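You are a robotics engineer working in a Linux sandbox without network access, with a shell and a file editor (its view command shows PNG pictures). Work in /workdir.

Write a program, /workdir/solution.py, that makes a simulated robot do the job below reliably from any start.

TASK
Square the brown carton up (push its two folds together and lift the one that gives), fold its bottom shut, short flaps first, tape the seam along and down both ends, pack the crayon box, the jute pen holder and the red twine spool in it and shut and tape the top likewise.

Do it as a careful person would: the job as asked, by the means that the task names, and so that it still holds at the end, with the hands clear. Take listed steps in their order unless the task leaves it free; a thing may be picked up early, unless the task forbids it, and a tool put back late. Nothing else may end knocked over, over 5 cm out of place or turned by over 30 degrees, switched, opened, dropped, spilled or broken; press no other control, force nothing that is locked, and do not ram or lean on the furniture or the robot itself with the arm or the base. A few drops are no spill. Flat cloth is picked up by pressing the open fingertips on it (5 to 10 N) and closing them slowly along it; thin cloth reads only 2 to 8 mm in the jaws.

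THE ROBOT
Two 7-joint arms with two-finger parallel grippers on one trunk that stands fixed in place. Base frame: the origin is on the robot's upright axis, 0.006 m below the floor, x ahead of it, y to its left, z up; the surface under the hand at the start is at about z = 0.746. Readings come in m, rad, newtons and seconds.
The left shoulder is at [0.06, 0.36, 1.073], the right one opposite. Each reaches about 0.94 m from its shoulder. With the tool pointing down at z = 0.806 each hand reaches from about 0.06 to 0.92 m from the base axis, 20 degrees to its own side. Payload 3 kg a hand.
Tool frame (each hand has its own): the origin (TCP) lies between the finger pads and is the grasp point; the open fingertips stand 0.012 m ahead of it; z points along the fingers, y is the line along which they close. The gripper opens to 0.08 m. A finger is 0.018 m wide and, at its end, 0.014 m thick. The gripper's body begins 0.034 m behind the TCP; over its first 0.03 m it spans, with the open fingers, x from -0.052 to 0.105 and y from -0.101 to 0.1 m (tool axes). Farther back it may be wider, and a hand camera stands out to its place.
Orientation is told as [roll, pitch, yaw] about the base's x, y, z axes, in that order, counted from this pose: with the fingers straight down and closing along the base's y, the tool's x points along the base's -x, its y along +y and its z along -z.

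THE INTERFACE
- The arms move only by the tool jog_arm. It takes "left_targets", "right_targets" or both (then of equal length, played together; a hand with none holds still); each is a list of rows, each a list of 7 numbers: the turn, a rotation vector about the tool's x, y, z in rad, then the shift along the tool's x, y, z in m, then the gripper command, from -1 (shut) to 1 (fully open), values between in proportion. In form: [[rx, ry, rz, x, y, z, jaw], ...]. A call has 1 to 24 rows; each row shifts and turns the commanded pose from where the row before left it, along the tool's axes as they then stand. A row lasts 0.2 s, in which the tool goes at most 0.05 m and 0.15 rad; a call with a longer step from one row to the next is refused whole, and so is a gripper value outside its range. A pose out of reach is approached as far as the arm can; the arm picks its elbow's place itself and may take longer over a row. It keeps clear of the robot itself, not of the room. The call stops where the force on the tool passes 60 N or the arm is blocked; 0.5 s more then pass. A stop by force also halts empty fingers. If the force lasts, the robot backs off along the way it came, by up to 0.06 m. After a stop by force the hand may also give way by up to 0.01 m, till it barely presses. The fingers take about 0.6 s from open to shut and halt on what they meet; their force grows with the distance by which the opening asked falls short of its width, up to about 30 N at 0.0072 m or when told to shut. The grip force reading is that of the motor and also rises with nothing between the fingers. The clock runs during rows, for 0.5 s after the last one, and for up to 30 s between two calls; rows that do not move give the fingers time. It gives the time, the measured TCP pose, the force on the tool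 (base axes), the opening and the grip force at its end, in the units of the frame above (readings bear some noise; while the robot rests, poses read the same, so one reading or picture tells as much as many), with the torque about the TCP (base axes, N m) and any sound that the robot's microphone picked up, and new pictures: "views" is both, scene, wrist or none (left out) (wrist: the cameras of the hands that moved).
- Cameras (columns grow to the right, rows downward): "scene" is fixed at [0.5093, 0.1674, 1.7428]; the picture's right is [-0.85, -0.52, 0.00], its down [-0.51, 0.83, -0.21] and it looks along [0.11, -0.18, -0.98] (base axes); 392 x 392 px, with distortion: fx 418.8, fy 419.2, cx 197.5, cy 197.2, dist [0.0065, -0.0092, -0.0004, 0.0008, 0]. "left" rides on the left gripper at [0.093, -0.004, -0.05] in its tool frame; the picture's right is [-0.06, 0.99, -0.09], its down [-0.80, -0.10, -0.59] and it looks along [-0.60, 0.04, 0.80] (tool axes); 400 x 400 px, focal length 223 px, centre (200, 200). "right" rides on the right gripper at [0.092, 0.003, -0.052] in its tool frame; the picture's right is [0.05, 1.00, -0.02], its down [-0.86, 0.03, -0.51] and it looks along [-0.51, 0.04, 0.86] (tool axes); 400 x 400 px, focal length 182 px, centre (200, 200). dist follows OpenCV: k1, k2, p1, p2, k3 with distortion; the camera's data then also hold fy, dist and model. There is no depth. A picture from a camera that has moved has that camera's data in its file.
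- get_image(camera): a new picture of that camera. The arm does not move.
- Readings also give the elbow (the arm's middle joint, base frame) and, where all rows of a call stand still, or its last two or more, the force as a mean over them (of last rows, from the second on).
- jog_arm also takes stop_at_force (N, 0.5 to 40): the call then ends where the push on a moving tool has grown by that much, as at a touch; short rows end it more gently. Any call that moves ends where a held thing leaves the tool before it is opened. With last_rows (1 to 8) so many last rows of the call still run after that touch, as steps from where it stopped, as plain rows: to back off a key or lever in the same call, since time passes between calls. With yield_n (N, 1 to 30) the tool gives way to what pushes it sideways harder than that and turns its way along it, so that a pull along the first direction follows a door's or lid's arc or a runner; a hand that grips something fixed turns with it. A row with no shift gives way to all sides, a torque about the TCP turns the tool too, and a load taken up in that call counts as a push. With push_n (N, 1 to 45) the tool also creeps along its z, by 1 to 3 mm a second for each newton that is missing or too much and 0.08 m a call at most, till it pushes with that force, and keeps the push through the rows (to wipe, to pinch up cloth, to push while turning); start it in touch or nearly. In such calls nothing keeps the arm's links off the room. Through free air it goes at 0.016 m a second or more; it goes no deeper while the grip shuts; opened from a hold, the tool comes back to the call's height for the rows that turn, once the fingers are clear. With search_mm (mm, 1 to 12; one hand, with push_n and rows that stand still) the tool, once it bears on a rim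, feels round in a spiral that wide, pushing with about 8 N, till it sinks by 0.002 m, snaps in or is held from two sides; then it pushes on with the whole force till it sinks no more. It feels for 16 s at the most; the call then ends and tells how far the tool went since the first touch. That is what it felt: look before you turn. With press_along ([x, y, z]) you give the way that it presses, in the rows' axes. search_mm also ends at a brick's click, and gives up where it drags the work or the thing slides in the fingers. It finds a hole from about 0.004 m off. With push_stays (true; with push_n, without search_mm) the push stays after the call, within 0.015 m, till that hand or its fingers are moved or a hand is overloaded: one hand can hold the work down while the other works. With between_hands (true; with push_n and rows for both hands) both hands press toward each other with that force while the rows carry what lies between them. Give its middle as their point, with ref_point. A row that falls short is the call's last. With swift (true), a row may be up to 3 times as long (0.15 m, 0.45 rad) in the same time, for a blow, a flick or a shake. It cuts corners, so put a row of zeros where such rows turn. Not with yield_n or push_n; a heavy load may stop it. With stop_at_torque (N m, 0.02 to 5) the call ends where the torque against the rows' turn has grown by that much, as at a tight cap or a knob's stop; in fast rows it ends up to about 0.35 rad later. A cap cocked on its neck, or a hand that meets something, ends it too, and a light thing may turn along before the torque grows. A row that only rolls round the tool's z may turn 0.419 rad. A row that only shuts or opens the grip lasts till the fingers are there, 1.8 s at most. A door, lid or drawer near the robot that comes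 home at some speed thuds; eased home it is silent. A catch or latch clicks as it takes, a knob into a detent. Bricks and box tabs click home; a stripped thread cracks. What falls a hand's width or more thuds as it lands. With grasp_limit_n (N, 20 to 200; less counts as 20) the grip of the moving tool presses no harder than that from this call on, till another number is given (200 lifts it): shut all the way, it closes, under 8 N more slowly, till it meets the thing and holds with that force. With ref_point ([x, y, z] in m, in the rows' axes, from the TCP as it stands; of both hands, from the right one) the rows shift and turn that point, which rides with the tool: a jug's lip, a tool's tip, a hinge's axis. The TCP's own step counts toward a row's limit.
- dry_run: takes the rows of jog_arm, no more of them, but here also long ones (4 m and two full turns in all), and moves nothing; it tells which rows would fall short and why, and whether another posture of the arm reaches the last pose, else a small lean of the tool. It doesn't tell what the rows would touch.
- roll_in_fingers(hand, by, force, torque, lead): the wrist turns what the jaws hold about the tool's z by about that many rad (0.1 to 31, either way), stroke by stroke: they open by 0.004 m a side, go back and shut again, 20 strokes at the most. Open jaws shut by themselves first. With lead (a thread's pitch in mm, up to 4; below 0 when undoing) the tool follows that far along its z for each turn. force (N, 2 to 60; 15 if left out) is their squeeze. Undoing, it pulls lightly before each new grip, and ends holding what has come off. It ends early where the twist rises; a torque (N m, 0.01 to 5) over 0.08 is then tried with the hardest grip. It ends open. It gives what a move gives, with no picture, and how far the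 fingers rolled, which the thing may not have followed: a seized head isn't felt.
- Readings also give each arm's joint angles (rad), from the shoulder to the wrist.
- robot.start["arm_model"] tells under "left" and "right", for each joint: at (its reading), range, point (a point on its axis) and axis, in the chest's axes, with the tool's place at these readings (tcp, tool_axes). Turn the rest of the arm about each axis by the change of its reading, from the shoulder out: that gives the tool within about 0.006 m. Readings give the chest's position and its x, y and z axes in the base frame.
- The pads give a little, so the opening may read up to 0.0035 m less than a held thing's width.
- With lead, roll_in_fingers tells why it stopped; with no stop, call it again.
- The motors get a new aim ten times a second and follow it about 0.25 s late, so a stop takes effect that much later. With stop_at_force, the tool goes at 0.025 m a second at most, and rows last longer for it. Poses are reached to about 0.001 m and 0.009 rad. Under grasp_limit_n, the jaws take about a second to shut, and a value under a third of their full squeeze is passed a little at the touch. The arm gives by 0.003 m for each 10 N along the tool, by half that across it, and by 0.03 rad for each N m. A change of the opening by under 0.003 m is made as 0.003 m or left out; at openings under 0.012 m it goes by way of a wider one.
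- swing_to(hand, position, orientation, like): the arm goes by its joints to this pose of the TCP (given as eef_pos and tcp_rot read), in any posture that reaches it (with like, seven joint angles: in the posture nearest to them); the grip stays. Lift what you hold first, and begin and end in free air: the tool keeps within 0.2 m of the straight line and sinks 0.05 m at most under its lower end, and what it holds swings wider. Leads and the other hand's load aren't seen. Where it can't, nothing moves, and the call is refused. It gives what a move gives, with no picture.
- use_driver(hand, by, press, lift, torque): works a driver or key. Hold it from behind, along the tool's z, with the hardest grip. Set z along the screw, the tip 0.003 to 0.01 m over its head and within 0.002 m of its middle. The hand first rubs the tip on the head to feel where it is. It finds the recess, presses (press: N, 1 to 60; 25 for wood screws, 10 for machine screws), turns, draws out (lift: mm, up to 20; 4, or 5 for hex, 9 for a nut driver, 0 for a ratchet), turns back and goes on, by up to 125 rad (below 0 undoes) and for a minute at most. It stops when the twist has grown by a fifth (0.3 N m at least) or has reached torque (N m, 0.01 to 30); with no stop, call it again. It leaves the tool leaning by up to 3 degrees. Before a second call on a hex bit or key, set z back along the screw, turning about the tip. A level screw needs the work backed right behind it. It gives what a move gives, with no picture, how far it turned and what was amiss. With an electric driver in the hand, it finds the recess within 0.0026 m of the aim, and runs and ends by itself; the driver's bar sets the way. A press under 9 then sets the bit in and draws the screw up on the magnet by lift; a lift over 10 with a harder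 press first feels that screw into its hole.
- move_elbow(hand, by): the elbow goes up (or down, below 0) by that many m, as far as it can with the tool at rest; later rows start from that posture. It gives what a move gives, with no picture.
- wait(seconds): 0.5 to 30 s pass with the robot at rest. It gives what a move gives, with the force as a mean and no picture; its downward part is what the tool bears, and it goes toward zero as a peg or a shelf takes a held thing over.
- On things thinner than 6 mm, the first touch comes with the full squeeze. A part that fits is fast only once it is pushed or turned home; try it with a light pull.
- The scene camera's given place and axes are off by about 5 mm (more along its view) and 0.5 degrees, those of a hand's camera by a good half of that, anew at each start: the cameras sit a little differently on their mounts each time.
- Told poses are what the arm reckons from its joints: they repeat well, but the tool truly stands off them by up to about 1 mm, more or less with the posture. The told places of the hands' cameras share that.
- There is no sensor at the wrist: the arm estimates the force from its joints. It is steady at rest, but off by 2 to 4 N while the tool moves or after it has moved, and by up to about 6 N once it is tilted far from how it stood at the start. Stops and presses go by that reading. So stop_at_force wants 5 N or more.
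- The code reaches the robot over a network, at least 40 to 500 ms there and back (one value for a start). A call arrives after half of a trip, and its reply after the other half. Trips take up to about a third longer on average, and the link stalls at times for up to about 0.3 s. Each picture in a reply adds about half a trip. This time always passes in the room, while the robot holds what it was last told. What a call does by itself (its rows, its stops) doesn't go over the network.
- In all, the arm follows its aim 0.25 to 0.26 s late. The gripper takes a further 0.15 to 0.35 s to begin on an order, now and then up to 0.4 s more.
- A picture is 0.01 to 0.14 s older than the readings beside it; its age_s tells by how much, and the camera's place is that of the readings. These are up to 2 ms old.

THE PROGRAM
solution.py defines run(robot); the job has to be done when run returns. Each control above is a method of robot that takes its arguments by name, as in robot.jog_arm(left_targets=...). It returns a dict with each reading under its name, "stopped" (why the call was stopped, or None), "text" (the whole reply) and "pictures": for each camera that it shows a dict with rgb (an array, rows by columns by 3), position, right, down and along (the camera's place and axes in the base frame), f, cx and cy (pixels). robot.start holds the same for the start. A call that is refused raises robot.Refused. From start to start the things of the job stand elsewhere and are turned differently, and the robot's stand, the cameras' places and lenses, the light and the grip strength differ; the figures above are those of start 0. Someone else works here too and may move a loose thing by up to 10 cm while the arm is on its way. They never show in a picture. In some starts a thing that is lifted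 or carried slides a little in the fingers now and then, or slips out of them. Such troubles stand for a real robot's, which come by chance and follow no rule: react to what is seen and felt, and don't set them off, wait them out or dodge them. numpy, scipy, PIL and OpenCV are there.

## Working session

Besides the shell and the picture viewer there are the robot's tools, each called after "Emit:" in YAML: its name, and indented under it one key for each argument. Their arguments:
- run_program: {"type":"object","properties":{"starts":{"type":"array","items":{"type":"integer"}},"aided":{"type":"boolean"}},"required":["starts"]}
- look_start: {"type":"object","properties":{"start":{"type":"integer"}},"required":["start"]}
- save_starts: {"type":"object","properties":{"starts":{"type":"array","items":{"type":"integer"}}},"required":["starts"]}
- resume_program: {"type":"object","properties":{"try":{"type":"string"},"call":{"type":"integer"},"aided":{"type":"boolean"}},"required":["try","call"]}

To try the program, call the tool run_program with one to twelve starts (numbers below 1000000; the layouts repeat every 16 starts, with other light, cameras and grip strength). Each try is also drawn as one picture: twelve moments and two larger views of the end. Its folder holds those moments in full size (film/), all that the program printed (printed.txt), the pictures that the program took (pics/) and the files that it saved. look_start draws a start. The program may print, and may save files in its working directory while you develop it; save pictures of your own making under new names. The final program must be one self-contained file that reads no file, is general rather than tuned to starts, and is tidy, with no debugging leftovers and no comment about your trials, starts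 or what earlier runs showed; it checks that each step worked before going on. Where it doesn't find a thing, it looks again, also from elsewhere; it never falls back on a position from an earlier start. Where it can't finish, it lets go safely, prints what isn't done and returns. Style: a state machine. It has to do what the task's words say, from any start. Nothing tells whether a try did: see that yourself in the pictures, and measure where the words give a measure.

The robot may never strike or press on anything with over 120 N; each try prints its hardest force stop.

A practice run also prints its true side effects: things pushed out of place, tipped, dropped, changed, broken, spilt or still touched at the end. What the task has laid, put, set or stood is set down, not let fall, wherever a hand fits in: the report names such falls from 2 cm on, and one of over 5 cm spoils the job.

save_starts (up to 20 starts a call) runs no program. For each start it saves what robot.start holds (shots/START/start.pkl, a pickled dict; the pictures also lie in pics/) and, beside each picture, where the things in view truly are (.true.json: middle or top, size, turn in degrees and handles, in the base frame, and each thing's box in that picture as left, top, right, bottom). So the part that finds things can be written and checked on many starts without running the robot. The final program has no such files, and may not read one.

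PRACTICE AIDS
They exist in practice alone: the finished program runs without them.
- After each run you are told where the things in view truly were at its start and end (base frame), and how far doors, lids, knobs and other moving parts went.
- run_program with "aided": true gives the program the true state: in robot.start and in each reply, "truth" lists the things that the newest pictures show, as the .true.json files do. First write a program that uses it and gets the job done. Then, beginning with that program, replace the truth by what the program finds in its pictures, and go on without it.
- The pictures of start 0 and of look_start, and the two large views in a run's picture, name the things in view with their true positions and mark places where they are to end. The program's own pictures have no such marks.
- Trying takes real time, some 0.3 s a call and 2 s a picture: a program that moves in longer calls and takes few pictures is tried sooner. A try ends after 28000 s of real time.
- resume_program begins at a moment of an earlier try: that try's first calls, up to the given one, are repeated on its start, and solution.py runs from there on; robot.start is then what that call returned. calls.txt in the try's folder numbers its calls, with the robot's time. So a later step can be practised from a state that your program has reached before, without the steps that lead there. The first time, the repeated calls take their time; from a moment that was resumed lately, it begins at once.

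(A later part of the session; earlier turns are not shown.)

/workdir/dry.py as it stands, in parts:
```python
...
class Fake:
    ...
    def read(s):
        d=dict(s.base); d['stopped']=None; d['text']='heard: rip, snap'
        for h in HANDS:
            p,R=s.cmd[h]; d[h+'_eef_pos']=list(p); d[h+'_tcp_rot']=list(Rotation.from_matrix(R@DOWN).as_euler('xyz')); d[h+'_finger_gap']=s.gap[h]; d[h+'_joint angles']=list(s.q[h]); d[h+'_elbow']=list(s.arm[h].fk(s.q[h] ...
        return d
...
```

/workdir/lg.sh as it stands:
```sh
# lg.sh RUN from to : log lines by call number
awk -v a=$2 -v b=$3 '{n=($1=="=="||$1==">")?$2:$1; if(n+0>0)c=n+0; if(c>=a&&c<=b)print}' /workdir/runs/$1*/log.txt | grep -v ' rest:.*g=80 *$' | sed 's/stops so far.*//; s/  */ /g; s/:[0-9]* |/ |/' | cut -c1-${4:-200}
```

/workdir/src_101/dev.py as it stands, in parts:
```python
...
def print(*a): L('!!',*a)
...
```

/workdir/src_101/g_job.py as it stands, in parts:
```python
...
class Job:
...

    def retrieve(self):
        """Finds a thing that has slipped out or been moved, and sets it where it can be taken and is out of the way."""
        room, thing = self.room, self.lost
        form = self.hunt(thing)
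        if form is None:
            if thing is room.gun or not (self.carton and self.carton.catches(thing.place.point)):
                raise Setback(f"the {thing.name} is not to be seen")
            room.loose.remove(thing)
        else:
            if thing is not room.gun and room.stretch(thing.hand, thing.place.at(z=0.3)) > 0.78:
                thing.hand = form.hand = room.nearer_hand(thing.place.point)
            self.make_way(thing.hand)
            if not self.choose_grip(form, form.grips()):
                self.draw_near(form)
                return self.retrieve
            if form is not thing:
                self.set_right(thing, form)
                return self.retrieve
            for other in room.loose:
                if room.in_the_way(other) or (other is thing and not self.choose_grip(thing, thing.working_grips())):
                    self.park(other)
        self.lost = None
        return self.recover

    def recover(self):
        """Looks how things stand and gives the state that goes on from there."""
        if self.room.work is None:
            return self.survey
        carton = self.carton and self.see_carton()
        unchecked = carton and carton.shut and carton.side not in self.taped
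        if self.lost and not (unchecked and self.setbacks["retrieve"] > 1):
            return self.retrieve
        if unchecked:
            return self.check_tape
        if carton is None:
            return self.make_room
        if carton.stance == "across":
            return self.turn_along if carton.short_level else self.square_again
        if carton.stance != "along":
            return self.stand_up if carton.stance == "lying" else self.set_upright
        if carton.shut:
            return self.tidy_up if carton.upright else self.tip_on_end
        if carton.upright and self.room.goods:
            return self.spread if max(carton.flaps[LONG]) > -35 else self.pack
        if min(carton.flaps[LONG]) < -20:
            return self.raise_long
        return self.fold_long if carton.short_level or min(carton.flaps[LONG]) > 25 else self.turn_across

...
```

```bash
cd /workdir && bash lg.sh 101_start98 436 560 200
```

```text
 436 push_at | r 285,26,944 F=-10,1,-1 g=22 T=0.79 
 437 push_at | r 286,26,944 F=-12,1,-1 g=22 T=0.88 
 438 push_at | r 286,26,944 F=-11,0,0 g=22 T=0.86 
 439 push_at | r 286,25,944 F=-12,1,-1 g=22 T=0.94 
 440 lay_leg | r 287,25,907 F=-12,1,-1 g=22 T=0.96 rip 
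 441 lay_strip | r 357,20,966 e=-1,0,0 r=2 F=-15,0,-1 g=22 T=1.28 snap 
 442 lay_strip | r 333,22,967 F=-4,0,-1 g=22 T=0.22 
 443 leave_seam | l 503,250,967 F=-1,0,4 g=59 
 444 tape | r 554,-278,1090 e=35,157,43 r=74 F=-2,-1,2 g=0 thud row 19 (right hand): the held thing left the tool; the comma 
!! tape: stopped in row 19 (right hand): the held thing left the tool; the commanded pose is now the measured one
 445 let_go | l 503,250,1031 F=2,4,1 g=59 
 446 let_go | r 554,-278,1090 F=-4,0,2 g=0 
== 446 recover t=821 
 > 451 fitted 0.34 along 557,6,737/-4.5 (90, 90, 90, 90) skew -3 moved 2,0
== 451 retrieve t=826 
 452 make_way | l 350,270,1079 F=-1,1,2 g=80 
 453 look_down | r 556,-273,1048 F=0,1,1 g=80 
 455 look_down | r 556,-272,1048 F=0,1,-1 g=80 
 > 456 find tape gun 0.20 721,-195,737/-156.6
 > 456 find tape gun 0.41 734,-214,737/-138.8
 > 456 find tape gun 0.21 656,-233,737/130.3
 > 456 find tape gun 0.11 590,-300,737/-189.4
 > 456 find tape gun 0.19 729,-260,737/-45.9
 > 456 hunt FlippedGun 734,-214,737/-138.8
 457 make_way | l 350,270,1080 F=-2,2,0 g=80 
 460 approach | r 800,-156,980 F=0,1,0 g=60 
 462 approach | r 800,-156,891 F=0,1,0 g=60 
 > 463 find tape gun 0.36 737,-214,737/-138.8
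 > 463 find tape gun 0.36 737,-214,737/-138.8
 > 463 polish 737,-214,737/-139.2 []
 464 approach | r 803,-157,811 F=1,1,0 g=60 
 > 465 find tape gun 0.35 741,-217,737/-137.3
 > 465 find tape gun 0.35 741,-217,737/-137.3
 > 465 polish 740,-217,737/-137.9 []
 466 take | r 805,-158,802 e=0,0,41 r=1 F=0,1,-1 g=60 row 5 (right hand): changed by as much as was asked; the com 
!! retrieve: the fingers met something on the way down to the tape gun
 467 retrace | r 804,-157,810 F=-1,1,-1 g=60 
 468 retrace | r 801,-157,890 F=0,0,0 g=60 
 469 retrace | r 801,-157,980 F=0,0,0 g=60 
 470 let_go | l 350,270,1080 F=1,2,1 g=80 
 471 let_go | r 802,-158,999 F=1,0,1 g=60 
== 471 recover t=851 
 > 476 fitted 0.34 along 557,6,737/-5.4 (90, 90, 90, 90) skew -2 moved 0,0
== 476 retrieve t=857 
 477 make_way | l 350,270,1079 F=-2,1,2 g=80 
 478 look_down | r 723,-208,1047 F=0,2,0 g=80 
 480 look_down | r 723,-208,1048 F=0,2,0 g=80 
 > 481 find tape gun 0.37 825,-144,737/42.2
 > 481 find tape gun 0.40 743,-220,737/-136.4
 > 481 find tape gun 0.21 663,-222,737/125.6
 > 481 find tape gun 0.15 738,-247,737/137.8
 > 481 find tape gun 0.22 727,-273,737/-44.5
 > 481 hunt FlippedGun 743,-220,737/-136.4
 482 make_way | l 350,270,1080 F=0,1,2 g=80 
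 484 approach | r 757,-206,990 F=0,1,2 g=55 
 486 approach | r 758,-206,900 F=0,1,0 g=55 
 > 487 find tape gun 0.43 746,-219,737/-134.5
 > 487 find tape gun 0.43 746,-219,737/-134.5
 > 487 polish 746,-220,737/-134.8 []
 488 approach | r 760,-205,820 F=1,0,1 g=55 
 > 489 find tape gun 0.26 744,-220,737/-134.8
 > 489 find tape gun 0.26 744,-220,737/-134.8
 490 retrace | r 757,-206,900 F=0,0,-1 g=55 
 491 retrace | r 757,-206,990 F=0,0,0 g=55 
!! retrieve: the tape gun is not where it was seen
 492 let_go | l 350,270,1080 F=0,2,3 g=80 
 493 let_go | r 757,-205,999 F=0,1,-1 g=55 
== 493 recover t=878 
 > 498 fitted 0.34 along 557,6,737/-5.0 (90, 90, 90, 90) skew -2 moved 0,0
== 498 check_tape t=882 
 > 508 fitted 0.34 along 557,7,737/-4.6 (90, 90, 90, 90) skew -2 moved -1,1
 > 508 tape_contrast 39,38,39,36,34,33,34,36,37,39,39,38,34,26,26
== 508 retrieve t=899 
 509 make_way | l 350,270,1080 F=-1,0,0 g=80 
 510 look_down | r 741,-230,1048 F=-1,1,-1 g=80 
 512 look_down | r 741,-230,1048 F=0,1,0 g=80 
 > 513 find tape gun 0.36 829,-137,737/48.3
 > 513 find tape gun 0.41 757,-224,737/-130.3
 > 513 find tape gun 0.21 682,-243,737/136.9
 > 513 find tape gun 0.15 745,-179,737/142.0
 > 513 find tape gun 0.21 749,-276,737/-36.1
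 > 513 hunt FlippedGun 757,-224,737/-130.3
 514 make_way | l 350,270,1080 F=-1,2,2 g=80 
 516 approach | r 770,-208,990 F=0,1,0 g=55 
 518 approach | r 770,-210,901 F=2,1,0 g=55 
 > 519 find tape gun 0.39 758,-220,737/-127.5
 > 519 find tape gun 0.39 758,-220,737/-127.5
 > 519 polish 757,-221,737/-127.5 []
 520 approach | r 770,-205,821 F=0,1,0 g=55 
 > 521 find tape gun 0.32 760,-222,737/-126.5
 > 521 find tape gun 0.32 760,-222,737/-126.5
 > 521 polish 761,-222,737/-126.5 []
 522 take | r 772,-206,771 F=1,1,2 g=55 
 523 take | r 773,-205,772 F=2,2,1 g=30 
 524 put | r 704,-263,790 F=2,2,-3 g=26 
 525 put | r 704,-264,788 e=1,0,20 r=0 F=2,1,0 g=26 row 4 (right hand): changed by as much as was asked; the com 
 526 put | r 703,-263,788 F=1,0,0 g=40 
 527 put | r 688,-252,1021 F=0,1,-2 g=40 
== 527 retrieve t=930 
 528 make_way | l 350,270,1080 F=0,2,2 g=80 
 529 look_down | r 739,-230,1048 F=-1,0,0 g=80 
 531 look_down | r 739,-230,1048 F=0,0,-1 g=80 
 > 532 find tape gun 0.26 699,-279,737/-125.6
 > 532 find tape gun 0.42 699,-279,737/-125.2
 > 532 find tape gun 0.25 636,-318,737/146.7
 > 532 find tape gun 0.13 720,-295,737/-29.1
 > 532 find tape gun 0.24 687,-343,737/-34.2
 > 532 hunt FlippedGun 699,-279,737/-125.2
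 533 make_way | l 350,270,1080 F=0,3,3 g=80 
 536 approach | r 748,-207,982 F=1,0,1 g=62 
 538 approach | r 749,-208,891 F=0,0,0 g=59 
 > 539 find tape gun 0.38 699,-279,737/-125.2
 > 539 find tape gun 0.38 699,-279,737/-125.2
 > 539 polish 699,-279,737/-125.3 []
 540 approach | r 749,-207,810 F=1,1,0 g=59 
 > 541 find tape gun 0.36 701,-280,737/-124.4
 > 541 find tape gun 0.36 701,-280,737/-124.4
 > 541 polish 701,-279,737/-124.8 []
 542 take | r 750,-207,760 F=-1,0,1 g=59 
 543 take | r 750,-207,761 F=-1,0,1 g=22 T=-0.09 
 545 set_right | r 596,-432,1051 F=0,0,-6 g=22 T=0.02 
 547 set_right | r 665,-378,932 e=27,-26,117 r=11 F=-2,0,2 g=41 row 14 (right hand): passed its limit at 82 N (the readings 
!! retrieve: stopped in row 14 (right hand): the force on the tool passed its limit at 82 N (the readings are from after the stop); the commanded pose is now the measured one
 548 retrace | r 750,-486,1011 e=-1,0,-3 r=0 F=-1,2,-2 g=27 
 550 retrace | r 594,-430,1047 e=-1,0,-5 r=1 F=2,0,-4 g=22 T=-0.23 
 551 retrace | r 622,-392,1018 e=-1,0,-4 r=1 F=-1,0,-4 g=22 T=-0.22 
 553 retrace | r 754,-205,766 e=3,2,5 r=0 F=-1,0,10 g=22 T=-0.18 
 554 retrace | r 752,-205,759 F=0,0,0 g=60 
 555 retrace | r 751,-206,808 e=1,2,-3 r=1 F=0,1,-2 g=60 
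 556 retrace | r 749,-207,888 F=0,0,-2 g=60 
 557 retrace | r 748,-207,978 e=0,0,-3 r=0 F=1,2,-2 g=60 
 558 let_go | l 350,270,1080 F=0,1,1 g=80 
 559 let_go | r 748,-207,996 F=0,1,-1 g=60 
== 559 recover t=995 
```

View /workdir/runs/101_start98/film.png

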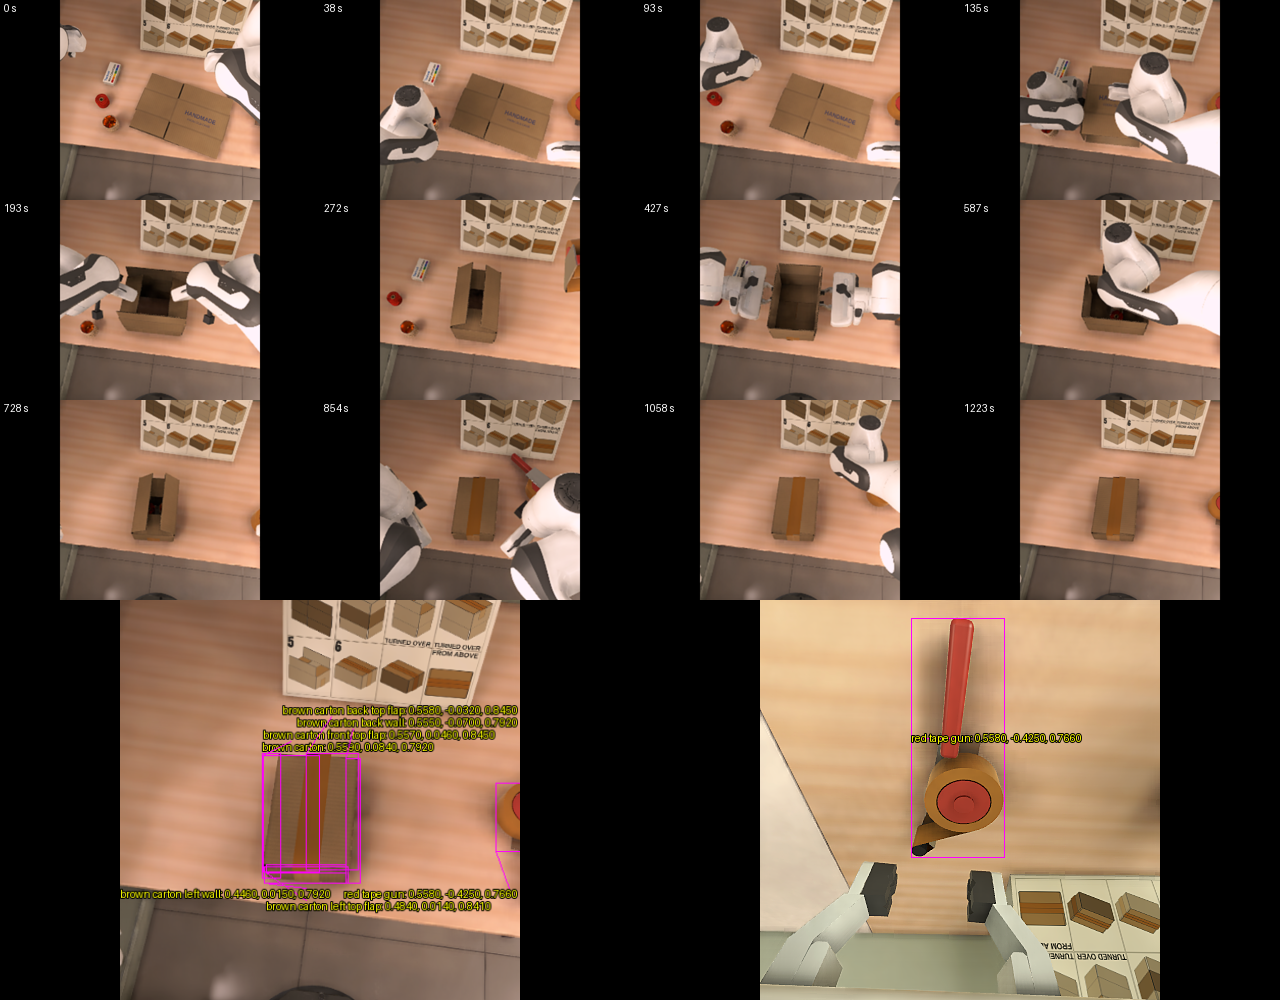

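```bash
cd /workdir && bash lg.sh 101_start98 560 697 170 | grep -v "find tape" | head -120
```

```text
 > 564 fitted 0.35 along 557,6,737/-5.0 (90, 90, 90, 90) skew -2 moved 1,-1
== 564 retrieve t=1000 
 565 make_way | l 350,270,1079 F=1,1,0 g=80 
 566 look_down | r 694,-285,1049 F=0,1,-2 g=80 
 568 look_down | r 694,-285,1048 F=-1,-1,0 g=80 
 > 569 hunt FlippedGun 711,-290,737/-126.6
 570 make_way | l 350,270,1080 F=1,2,1 g=80 
 573 approach | r 763,-219,981 F=0,0,2 g=62 
 575 approach | r 764,-220,890 F=-1,1,0 g=59 
 > 576 polish 717,-288,737/-127.0 []
 577 approach | r 771,-218,810 F=-1,1,1 g=59 
 > 578 polish 718,-290,737/-127.0 []
 579 take | r 771,-220,760 F=-1,1,1 g=59 
 580 take | r 771,-220,761 F=0,0,2 g=22 T=-0.28 
 582 set_right | r 608,-438,1052 F=0,1,-5 g=22 T=-0.19 
 584 set_right | r 680,-370,931 e=42,-18,116 r=10 F=0,1,8 g=40 row 16 (right hand): passed its limit at 76 N (the readings 
!! retrieve: stopped in row 16 (right hand): the force on the tool passed its limit at 76 N (the readings are from after the stop); the commanded pose is now the measured
 585 retrace | r 747,-487,1009 e=-3,-1,-5 r=2 F=0,2,-2 g=27 
 587 retrace | r 603,-438,1044 e=-4,-1,-7 r=1 F=1,1,-4 g=22 T=-0.28 
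 588 retrace | r 632,-401,1016 e=-3,-1,-6 r=1 F=0,0,1 g=22 T=-0.19 
 590 retrace | r 775,-218,762 e=4,2,2 r=1 F=-2,0,7 g=22 T=-0.13 
 591 retrace | r 775,-218,759 e=4,1,-1 r=1 F=1,1,0 g=60 
 592 retrace | r 773,-216,808 F=0,0,-2 g=60 
 593 retrace | r 764,-219,888 F=0,0,-1 g=60 
 594 retrace | r 761,-220,978 e=-2,-2,-3 r=1 F=0,0,0 g=60 
 595 let_go | l 350,270,1080 F=-1,2,1 g=80 
 596 let_go | r 762,-220,996 e=-1,-1,-3 r=1 F=0,0,0 g=60 
== 596 recover t=1069 
 > 601 fitted 0.34 along 557,6,737/-5.0 (90, 90, 90, 90) skew -2 moved 0,1
== 601 retrieve t=1073 
 602 make_way | l 350,270,1080 F=1,1,0 g=80 
 603 look_down | r 715,-288,1047 F=0,0,-1 g=80 
 605 look_down | r 715,-288,1048 F=0,1,0 g=80 
 > 606 hunt FlippedGun 731,-298,737/-129.8
 607 make_way | l 350,270,1080 F=1,2,1 g=80 
 610 approach | r 788,-231,980 F=-1,0,0 g=62 
 612 approach | r 787,-230,890 F=0,1,1 g=59 
 > 613 polish 736,-298,737/-129.4 []
 614 approach | r 792,-229,811 F=-1,0,0 g=59 
 > 615 polish 742,-296,737/-129.1 []
 616 take | r 797,-229,780 e=0,-1,19 r=0 F=0,2,0 g=59 row 10 (right hand): changed by as much as was asked; the co 
!! retrieve: the fingers met something on the way down to the tape gun
 617 retrace | r 792,-228,811 F=0,1,-2 g=59 
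 618 retrace | r 788,-230,890 F=0,0,-2 g=59 
 619 retrace | r 788,-230,980 F=0,0,-1 g=59 
 620 let_go | l 350,270,1080 F=0,2,2 g=80 
 621 let_go | r 788,-230,998 F=0,0,-1 g=59 
== 621 recover t=1100 
 > 626 fitted 0.34 along 557,6,737/-5.2 (90, 90, 90, 90) skew -2 moved 0,-1
== 626 retrieve t=1105 
 627 make_way | l 350,270,1079 F=0,1,1 g=80 
 628 look_down | r 735,-291,1047 F=0,0,0 g=80 
 630 look_down | r 735,-290,1048 F=0,1,0 g=80 
 > 631 hunt FlippedGun 749,-308,737/-130.8
 632 make_way | l 350,270,1080 F=-1,1,2 g=80 
 634 approach | r 762,-293,990 F=0,1,0 g=55 
 636 approach | r 762,-293,901 F=0,1,0 g=55 
 > 637 polish 756,-306,737/-131.6 []
 638 approach | r 770,-291,821 F=0,1,2 g=55 
 > 639 polish 756,-310,737/-131.7 []
 640 take | r 770,-295,770 F=2,0,0 g=55 
 641 take | r 769,-294,772 F=2,0,2 g=30 
 642 put | r 689,-336,791 F=1,1,0 g=26 
 643 put | r 690,-335,789 e=1,0,20 r=0 F=0,2,0 g=26 row 3 (right hand): changed by as much as was asked; the com 
 644 put | r 690,-335,788 F=2,1,0 g=40 
 645 put | r 675,-324,1022 F=0,1,-2 g=40 
== 645 retrieve t=1136 
 646 make_way | l 350,270,1080 F=-1,0,1 g=80 
 647 look_down | r 750,-312,1047 e=-3,0,0 r=1 F=-1,0,-1 g=80 
 649 look_down | r 751,-311,1048 F=0,0,0 g=80 
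 > 650 hunt FlippedGun 685,-354,737/-130.8
 651 make_way | l 350,270,1080 F=0,1,2 g=80 
 654 approach | r 741,-286,980 F=0,0,1 g=62 
 656 approach | r 743,-288,891 F=-1,0,0 g=59 
 > 657 polish 692,-358,737/-130.8 []
 658 approach | r 749,-291,811 F=-1,0,1 g=59 
 > 659 polish 694,-356,737/-130.8 []
 660 take | r 751,-291,761 F=-1,0,1 g=59 
 661 take | r 751,-291,762 F=0,0,1 g=23 T=-0.24 
 663 set_right | r 573,-496,1053 F=0,0,-8 g=22 T=-0.12 
 665 set_right | r 624,-352,817 F=0,0,0 g=22 T=-0.17 
 666 put | r 621,-349,789 F=0,0,0 g=22 T=-0.03 
 667 put | r 621,-349,766 F=0,2,-1 g=22 T=-0.21 
 668 put | r 621,-349,765 F=1,1,1 g=36 
 669 put | r 621,-348,966 F=0,1,-1 g=36 
== 669 retrieve t=1182 
 670 make_way | l 350,270,1080 F=0,2,2 g=80 
 671 look_down | r 689,-347,1048 F=0,1,-1 g=80 
 673 look_down | r 689,-346,1048 F=0,2,0 g=80 
 > 674 hunt Gun 681,-421,737/-49.7
 675 make_way | l 350,270,1080 F=1,2,1 g=80 
== 677 recover t=1192 
 > 682 fitted 0.35 along 557,6,737/-5.2 (90, 90, 90, 90) skew -2 moved 0,0
== 682 tidy_up t=1197 
 683 make_way | l 350,270,1079 F=2,2,1 g=80 
 685 approach | r 687,-427,986 F=1,1,0 g=60 
 687 approach | r 687,-427,896 F=1,1,-1 g=60 
 > 688 polish 682,-420,737/-49.8 []
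 689 approach | r 687,-427,817 F=1,0,0 g=60 
 > 690 polish 681,-420,737/-49.8 []
 691 take | r 686,-426,767 F=0,1,1 g=60 
 692 take | r 686,-426,766 F=0,1,1 g=22 T=-0.31 
 693 park | r 519,-435,852 F=0,1,-4 g=22 T=-0.16 
 694 put | r 519,-435,787 F=0,2,-2 g=22 T=-0.20 
 695 put | r 519,-435,767 F=-3,2,5 g=22 T=-0.37 
 696 put | r 519,-435,765 F=0,0,0 g=36 
 697 put | r 519,-435,965 F=-1,1,-1 g=36 
!! Done.
== end 697 
```

```bash
cd /workdir && grep -n "def " src/g_job.py | tr '\n' ';' | sed 's/    def //g' ; echo; python3 - <<'E'
import re
s=open('/workdir/src/g_job.py').read()
i=s.index('    def retrieve'); 
j=s.index('    def recover') if s.index('    def recover')>i else len(s)
print(s[i:i+7500])
E
```

```text
7:__init__(self, robot):;15:rest(self, place, height, bearings=(130, -130)):;26:stand_back(self):;32:make_way(self, hand):;37:see_flat(self):;46:see_carton(self, views=None, **expected):;56:see_thing(self, thing, span=0.13):;68:seek(self, forms, views, near=None, beside=None):;81:look_down(self, place):;89:hunt(self, thing):;108:survey(self):;135:feel_table(self):;149:make_room(self):;159:slide(self):;170:    hold(side, off, height):;174:    through(*stations, **pace):;186:clearance(self, points, thing):;189:hand_clearance(self, pose, thing):;194:choose_grip(self, thing, grips):;196:    cost(grip):;208:approach(self, thing, grips):;230:take(self, thing, grips=None):;242:put(self, pose, place, deeper=0.002):;255:park(self, thing, place=None):;257:    merit(lift):;273:square(self):;279:    fold(angle):;282:    backing(angle, push, rise=0.0):;290:    lifting(angle, push, rise=0.0):;295:    through(stations, step=0.005):;313:roll_over(self, half, grasp, release, tilt):;322:    squeeze(side, point, roll, reach=half - 0.003):;327:    above(side, off, rise, lean):;331: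    beside(side, rise):;347:stand_up(self):;354:tip_on_end(self):;359:set_upright(self):;364:bring_back(self):;368:    hold(side, off, rise=0.0):;372:    through(*stations, **pace):;383:swivel(self, stance):;403:on_flap(self, side, angle, radius, lean, off=0.0, face=1):;416:fold_short(self):;427:    through(stations, drag=0.0):;447:square_again(self):;451:    pinch(side, skew, gap, rise=0.0):;462:turn_along(self):;466:turn_across(self):;470:fold_long(self):;473:    arc(angles):;487:spread(self):;489:    arc(angles):;500:raise_long(self):;503:    under(side, angle, off=0.0):;506:    outside(side):;518:hold_seam(self, pose):;523:leave_seam(self):;527:roller(self, x, z, pitch, y=0.0):;533:roll(self, *stations, step=0.006):;538:press_roller(self, end, z, pitch):;542:    push_at(x):;555:land_roller(self, x, pitch):;564:lay_leg(self, end, first, last, pitch):;577:lay_strip(self):;603:straighten_gun(self):;611:tape(self):;640:check_tape(self):;650:gun_at_home(self):;653:tidy_up(self):;659:pack(self):;692:lost_hold(self):;696:let_go(self):;710:set_right(self, thing, form):;718:draw_near(self, form):;724:retrieve(self):;748:recover(self):;772:run(self, state=None):;783:step(self, state):;793:def run(robot):;
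    def retrieve(self):
        """Finds a thing that has slipped out or been moved, and sets it where it can be taken and is out of the way."""
        room, thing = self.room, self.lost
        form = self.hunt(thing)
        if form is None:
            if thing is room.gun or not (self.carton and self.carton.catches(thing.place.point)):
                raise Setback(f"the {thing.name} is not to be seen")
            room.loose.remove(thing)
        else:
            if thing is not room.gun and room.stretch(thing.hand, thing.place.at(z=0.3)) > 0.78:
                thing.hand = form.hand = room.nearer_hand(thing.place.point)
            self.make_way(thing.hand)
            if not self.choose_grip(form, form.grips()):
                self.draw_near(form)
                return self.retrieve
            if form is not thing:
                self.set_right(thing, form)
                return self.retrieve
            for other in room.loose:
                if room.in_the_way(other) or (other is thing and not self.choose_grip(thing, thing.working_grips())):
                    self.park(other)
        self.lost = None
        return self.recover

    def recover(self):
        """Looks how things stand and gives the state that goes on from there."""
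        if self.room.work is None:
            return self.survey
        carton = self.carton and self.see_carton()
        unchecked = carton and carton.shut and carton.side not in self.taped
        if self.lost and not (unchecked and self.setbacks["retrieve"] > 1):
            return self.retrieve
        if unchecked:
            return self.check_tape
        if carton is None:
            return self.make_room
        if carton.stance == "across":
            return self.turn_along if carton.short_level else self.square_again
        if carton.stance != "along":
            return self.stand_up if carton.stance == "lying" else self.set_upright
        if carton.shut:
            return self.tidy_up if carton.upright else self.tip_on_end
        if carton.upright and self.room.goods:
            return self.spread if max(carton.flaps[LONG]) > -35 else self.pack
        if min(carton.flaps[LONG]) < -20:
            return self.raise_long
        return self.fold_long if carton.short_level or min(carton.flaps[LONG]) > 25 else self.turn_across

    def run(self, state=None):
        state = state or self.survey
        for _ in range(100):
            state = state and self.step(state)
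        done = {"squaring the carton": self.carton and self.carton.stance != "lying",
                "shutting and taping the bottom": "bottom" in self.taped,
                **{f"packing the {thing.name}": False for thing in self.room.goods},
                "shutting and taping the top": "top" in self.taped,
                "putting the tape gun back": self.gun_home is None or self.gun_at_home()}
        print("Done." if all(done.values()) else "Not done: " + ", ".join(step for step in done if not done[step]))

    def step(self, state):
        try:
            return state()
        except Setback as setback:
            print(f"{state.__name__}: {setback}")
            self.setbacks[state.__name__] += 0.5 if self.lost_hold() else 1
            self.let_go()
            return self.recover if self.setbacks[state.__name__] < 4 else None


def run(robot):
    Job(robot).run()
```

```bash
cd /workdir && sed -n 186,272p src/g_job.py; sed -n 692,723p src/g_job.py
```

```text
    def clearance(self, points, thing):
        return np.minimum(self.room.clearance(points, thing), self.carton.distance(points) if self.carton else 1)

    def hand_clearance(self, pose, thing):
        wrist, (centres, radii) = pose.at(z=-WRIST), hand_balls(pose)
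        forearm = self.carton.distance(self.room.forearm(thing.hand, wrist)) - 0.08 if self.carton else 1
        return min(*(self.clearance(centres, thing) - radii), self.room.wrist_room(wrist), forearm)

    def choose_grip(self, thing, grips):
        """The grip, if any, that has room and comes most easily to the thing's hand."""
        def cost(grip):
            pose = carried(thing.place, grip)
            return 30 * max(0.015 - self.hand_clearance(pose, thing), 0) + (twist(thing.hand, pose.axes) / 250) ** 2 + grip.axes[2, 2]

        for grip in sorted(grips, key=cost):
            pose = carried(thing.place, grip)
            if self.hand_clearance(pose, thing) < -0.015:
                break
            if self.room.stretch(thing.hand, pose.at(z=-WRIST)) < 0.8 and self.hands.reaches(thing.hand, pose.shifted(0.22 * Z), pose):
                return grip
        return None

    def approach(self, thing, grips):
        """Brings the hand to just above a thing, looking at it twice on the way, and gives the grip out of grips()."""
        hands, seen = self.hands, True
        for _ in range(4):
            grip = seen and self.choose_grip(thing, grips())
            if not grip:
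                break
            hands.one(thing.hand, carried(thing.place, grip).shifted(0.22 * Z))
            hands.raise_elbow(thing.hand)
            hands.trail.clear()
            for height in (0.13, 0.05):
                was = thing.place
                hands.one(thing.hand, carried(was, grip).shifted(height * Z), step=0.025)
                seen = self.see_thing(thing)
                if not (seen and was.near(thing.place, 0.02, 15)):
                    break
            else:
                return grip
            hands.retrace()
        self.lost = self.lost or thing
        raise Setback(f"the {thing.name} is " + ("out of reach" if seen else "not where it was seen"))

    def take(self, thing, grips=None):
        hands, hand, grip = self.hands, thing.hand, self.approach(thing, grips or thing.grips)
        pose = carried(thing.place, grip)
        if hands.one(hand, pose.shifted(0.04 * Z), pose, step=0.005, stop_at_force=8):
            self.lost = self.lost or thing
            raise Setback(f"the fingers met something on the way down to the {thing.name}")
        excess = hands.grip(hand, 0, grasp_limit_n=thing.squeeze) - thing.width
        if not -0.008 < excess < 0.008 + 0.03 * abs(grip.axes[2, 1]):  # a slanting grip is wider
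            raise Setback(f"the fingers did not get the {thing.name}")
        self.held = thing
        return grip

    def put(self, pose, place, deeper=0.002):
        """Lowers what is held to a pose of the hand, or until it stands, and leaves it at that place."""
        hands, thing, hand = self.hands, self.held, self.held.hand
        if self.lost_hold():
            raise Setback(f"the {thing.name} has slipped out")
        hands.one(hand, pose.shifted(0.02 * Z, 0), step=0.02)
        hands.one(hand, pose.shifted(-deeper * Z, 0), step=0.003, stop_at_force=8)
        hands.grip(hand, hands.pose(hand).gap + 0.014)
        hands.trail.clear()
        self.held, thing.place = None, place
        out = hands.aim[hand].shifted(-0.08 * abs(pose.axes[2, 1]) * pose.axes[:, 2])  # from under it, if a finger is there
        hands.one(hand, out, out.shifted(0.2 * Z), step=0.025)

    def park(self, thing, place=None):
        """Carries a thing out of the way, or to a place, as low as the others allow, and sets it down."""
        def merit(lift):
            steps = [step.moved(z=lift) for step in way]
            return min(0, *(self.hand_clearance(carried(step, grip), thing) for step in steps),
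                       *(self.clearance(thing.hull(step), thing).min() - 0.012 for step in steps)) - 0.02 * lift

        self.make_way(thing.hand)
        grip = self.take(thing)
        place = place or self.room.parking(thing, grip)
        before, after = (twist(thing.hand, end.axes @ grip.axes) for end in (thing.place, place))
        way = [thing.place, *thing.place.way_to(Place(place.point, thing.place.yaw + after - before))]
        lift = max((0.085 if thing is self.room.gun else 0.02, 0.09, 0.15, 0.22, 0.29), key=merit)
        self.hands.one(thing.hand, *(carried(step, grip).shifted(lift * Z, 0) for step in way), step=0.025)
        self.put(carried(way[-1], grip), way[-1])

    # Squaring the carton and turning it

    def lost_hold(self):
        slipped = "left the tool" in (self.hands.state["stopped"] or "")
        return self.held and (slipped or self.hands.pose(self.held.hand).gap < self.held.width / 2)

    def let_go(self):
        """Takes the hands back out of the work, which also sets down what they hold where it was taken."""
        if self.lost_hold():
            self.lost = self.lost or self.held
            self.lost.place = Place((*self.hands.pose(self.held.hand).point[:2], self.room.table.point[2]))
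            self.hands.trail.clear()
        self.hands.retrace()
        self.held = None
        for hand in HANDS:
            pose, clear = self.hands.aim[hand], self.hands.robot.start[hand + "_eef_pos"][2] - 0.05
            with suppress(Setback):
                self.hands.one(hand, pose.shifted(max(clear - pose.point[2], 0) * Z))
        self.hands.trail.clear()

    def set_right(self, thing, form):
        """Takes a tumbled thing to a free place and lets it down on its foot."""
        up, down = form.ways(self.take(form))
        place = self.room.parking(thing, down[-1])
        for at, way in ((form.place, up), (place, down[:-1])):
            self.hands.one(form.hand, *(self.room.within_reach(form.hand, carried(at, pose)) for pose in way), step=0.02, spin=0.1)
        self.put(carried(place, down[-1]), place)

    def draw_near(self, form):
        """Drags a gun that lies out of reach a little way toward its home."""
        grip = self.take(form, form.far_grips)
        nearer = Place(form.place.point + 0.09 * toward(bearing(self.gun_home.point - form.place.point)), form.place.yaw)
        self.put(carried(nearer, grip), nearer)
```

```bash
cd /workdir && cat src/e_hands.py
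```

```text
class Setback(Exception):
    """A step did not go as it should."""


class Shortfall(Setback):
    """A hand did not get to its pose, though it met nothing."""


class Hands:
    """Moves the two hands through poses in the base frame and takes their pictures."""

    POSTURE = [0, 0, 0, 2.2, 0, 1.2, -0.5]

    def __init__(self, robot):
        self.robot, self.state = robot, robot.start
        self.aim = {hand: self.pose(hand) for hand in HANDS}
        self.mount_error = dict.fromkeys(HANDS, np.zeros(3))
        self.heard, self.trail = "", []

    def pose(self, hand):
        axes = Rotation.from_euler("xyz", self.state[hand + "_tcp_rot"]).as_matrix() @ DOWN
        return Frame(self.state[hand + "_eef_pos"], axes, self.state[hand + "_finger_gap"])

    def force(self, hand):
        return np.array(self.state[hand + "_wrist_force"])

    @staticmethod
    def row(start, end):
        spin = Rotation.from_matrix(start.axes.T @ end.axes).as_rotvec()
        jaw = 1 if end.gap is None else np.clip(2 * end.gap / OPEN - 1, -1, 1)
        return [*map(float, spin), *map(float, start.local(end.point)), float(jaw)]

    def steps(self, ways, step, spin):
        """Divides the hands' ways into equally many short steps."""
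        poses = {hand: [self.aim[hand]] for hand in ways}
        for i in range(max(map(len, ways.values()))):
            legs = {hand: (poses[hand][-1], way[min(i, len(way) - 1)]) for hand, way in ways.items()}
            rows = {hand: np.array(self.row(*leg)) for hand, leg in legs.items()}
            count = 1 + int(max(max(np.linalg.norm(r[:3]) / spin, np.linalg.norm(r[3:6]) / step) for r in rows.values()))
            for hand, (start, end) in legs.items():
                poses[hand] += [Frame(start.world(rows[hand][3:6] * k),
                                      start.axes @ Rotation.from_rotvec(rows[hand][:3] * k).as_matrix(),
                                      start.gap if end.gap is None else end.gap)
                                for k in np.arange(1, count + 1) / count]
        return poses

    def move(self, ways, step=0.04, spin=0.14, **options):
        """Runs the hands along their ways. With stop_at_force it tells whether they touched; other stops are setbacks."""
        for hand, way in ways.items():
            self.unwind(hand, way[0])
        poses = self.steps(ways, step, spin)
        for first in range(0, max(map(len, poses.values())) - 1, 24):
            part = {hand: poses[hand][first:first + 25] for hand in ways}
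            rows = {hand + "_targets": [self.row(a, b) for a, b in zip(way, way[1:])] for hand, way in part.items()}
            self.state = self.robot.jog_arm(**rows, **options)
            lines = self.state["text"].splitlines()
            self.heard += " ".join(line for line in lines if line.startswith("heard"))
            stopped = self.state["stopped"] or next((line for line in lines if "leant on" in line), None)
            self.aim.update({hand: way[-1] for hand, way in part.items()})
            astray = [hand for hand in ways if stopped or self.fell_short(hand)]
            for hand in HANDS if self.state["stopped"] else astray:
                self.aim[hand] = self.pose(hand).shifted(0, self.aim[hand].gap)
            for hand in astray:
                reached = np.argmin([np.linalg.norm(pose.point - self.aim[hand].point) for pose in part[hand]])
                part[hand] = part[hand][:reached + 1]
            self.trail.append(part)
            if stopped and "as much as was asked" in stopped:
                return True
            if astray:
                raise Setback(stopped) if stopped else Shortfall(f"the {astray[0]} hand fell short")
        return False

    def unwind(self, hand, goal):
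        """Before a long roll, turns the wrist to the middle of its range, so that it goes the right way round."""
        now = self.aim[hand]
        first, last = (wrap(bearing(pose.axes[:, 0]) - HANDS[hand] * 130) for pose in (now, goal))
        if max(now.axes[2, 2], goal.axes[2, 2]) < -0.6 and first * last < -1 and abs(first - last) > 160:
            self.one(hand, Frame(now.point, turn(Z, -first) @ now.axes))

    def retrace(self):
        """Goes back along the way that the hands came since the trail was last cleared."""
        trail, self.trail = self.trail, []
        for part in trail[::-1]:
            with suppress(Setback):
                self.move({hand: way[::-1] for hand, way in part.items()})
        self.trail = []

    def fell_short(self, hand):
        miss = np.array(self.row(self.pose(hand), self.aim[hand]))
        give = 0.007 + 0.0007 * np.linalg.norm(self.force(hand))
        return np.linalg.norm(miss[3:6]) > give or np.linalg.norm(miss[:3]) > 0.1

    def one(self, hand, *way, **options):
        return self.move({hand: way}, **options)

    def both(self, way_of, **options):
        """Moves both hands along way_of(side), side being 1 for the left hand and -1 for the right."""
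        return self.move({hand: way_of(side) for hand, side in HANDS.items()}, **options)

    def grip(self, hand, gap, **options):
        """Opens or shuts the fingers and gives the opening that they reach."""
        self.one(hand, *[self.aim[hand].shifted(0, gap)] * 3, **options)
        return self.pose(hand).gap

    def reaches(self, hand, *way):
        rows = [self.row(a, b) for a, b in zip((self.aim[hand], *way), way)]
        return "fall short" not in self.robot.dry_run(**{hand + "_targets": rows})["text"]

    def relax(self, hand, pose, posture=POSTURE):
        """Brings a hand that is in free air to a pose, with the arm as near as it gets to a posture."""
        angles = Rotation.from_matrix(pose.axes @ DOWN).as_euler("xyz")
        try:
            self.state = self.robot.swing_to(hand=hand, position=pose.point.tolist(), orientation=angles.tolist(),
                                             like=list(map(float, posture)))
        except self.robot.Refused:
            return
        self.aim[hand] = pose.shifted(0, self.aim[hand].gap)
        if self.fell_short(hand):
            self.aim[hand] = self.pose(hand).shifted(0, self.aim[hand].gap)

    def raise_elbow(self, hand):
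        """Brings in an elbow that has swung out to the side."""
        with suppress(self.robot.Refused):
            self.state = self.robot.move_elbow(hand=hand, by=0.1)
            self.aim[hand] = self.pose(hand).shifted(0, self.aim[hand].gap)

    def roll_upper_arm(self, hand, least=-np.pi, most=np.pi):
        """Rolls the upper arm to within these angles (rad, outward), in short swings so that the hand hardly moves."""
        for _ in range(4):
            joints = np.array(self.state[hand + "_joint angles"])
            lack = np.clip(joints[2], least, most) - joints[2]
            if abs(lack) > 0.1:
                self.relax(hand, self.aim[hand], joints + np.clip(lack, -0.35, 0.35) * vec(-0.8, 0, 1, 0, -0.5, 0, 0))

    def picture(self, camera):
        return self.robot.get_image(camera=camera)["pictures"][camera]

    def view(self, hand):
        return View(self.picture(hand), self.pose(hand), self.mount_error[hand])


def leaning(outward, lean, camera):
    """Fingers down, the wrist leaning toward `outward` by so many degrees."""
    return turn(np.cross(Z, outward), lean) @ tool_axes(-Z, camera)


def touching(axes, gap, point, normal, fingers=(-1, 1)):
    """The pose in which the given fingertips stand over a point and just touch the plane through it."""
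    tips = np.array([(x, side * y, TIP) for side in fingers for x in (-0.009, 0.009)
                     for y in (gap / 2, gap / 2 + 0.014)]) @ axes.T
    middle = tips.mean(0)
    return Frame(point - middle + normal * ((middle - tips) @ normal).max(), axes, gap)
```

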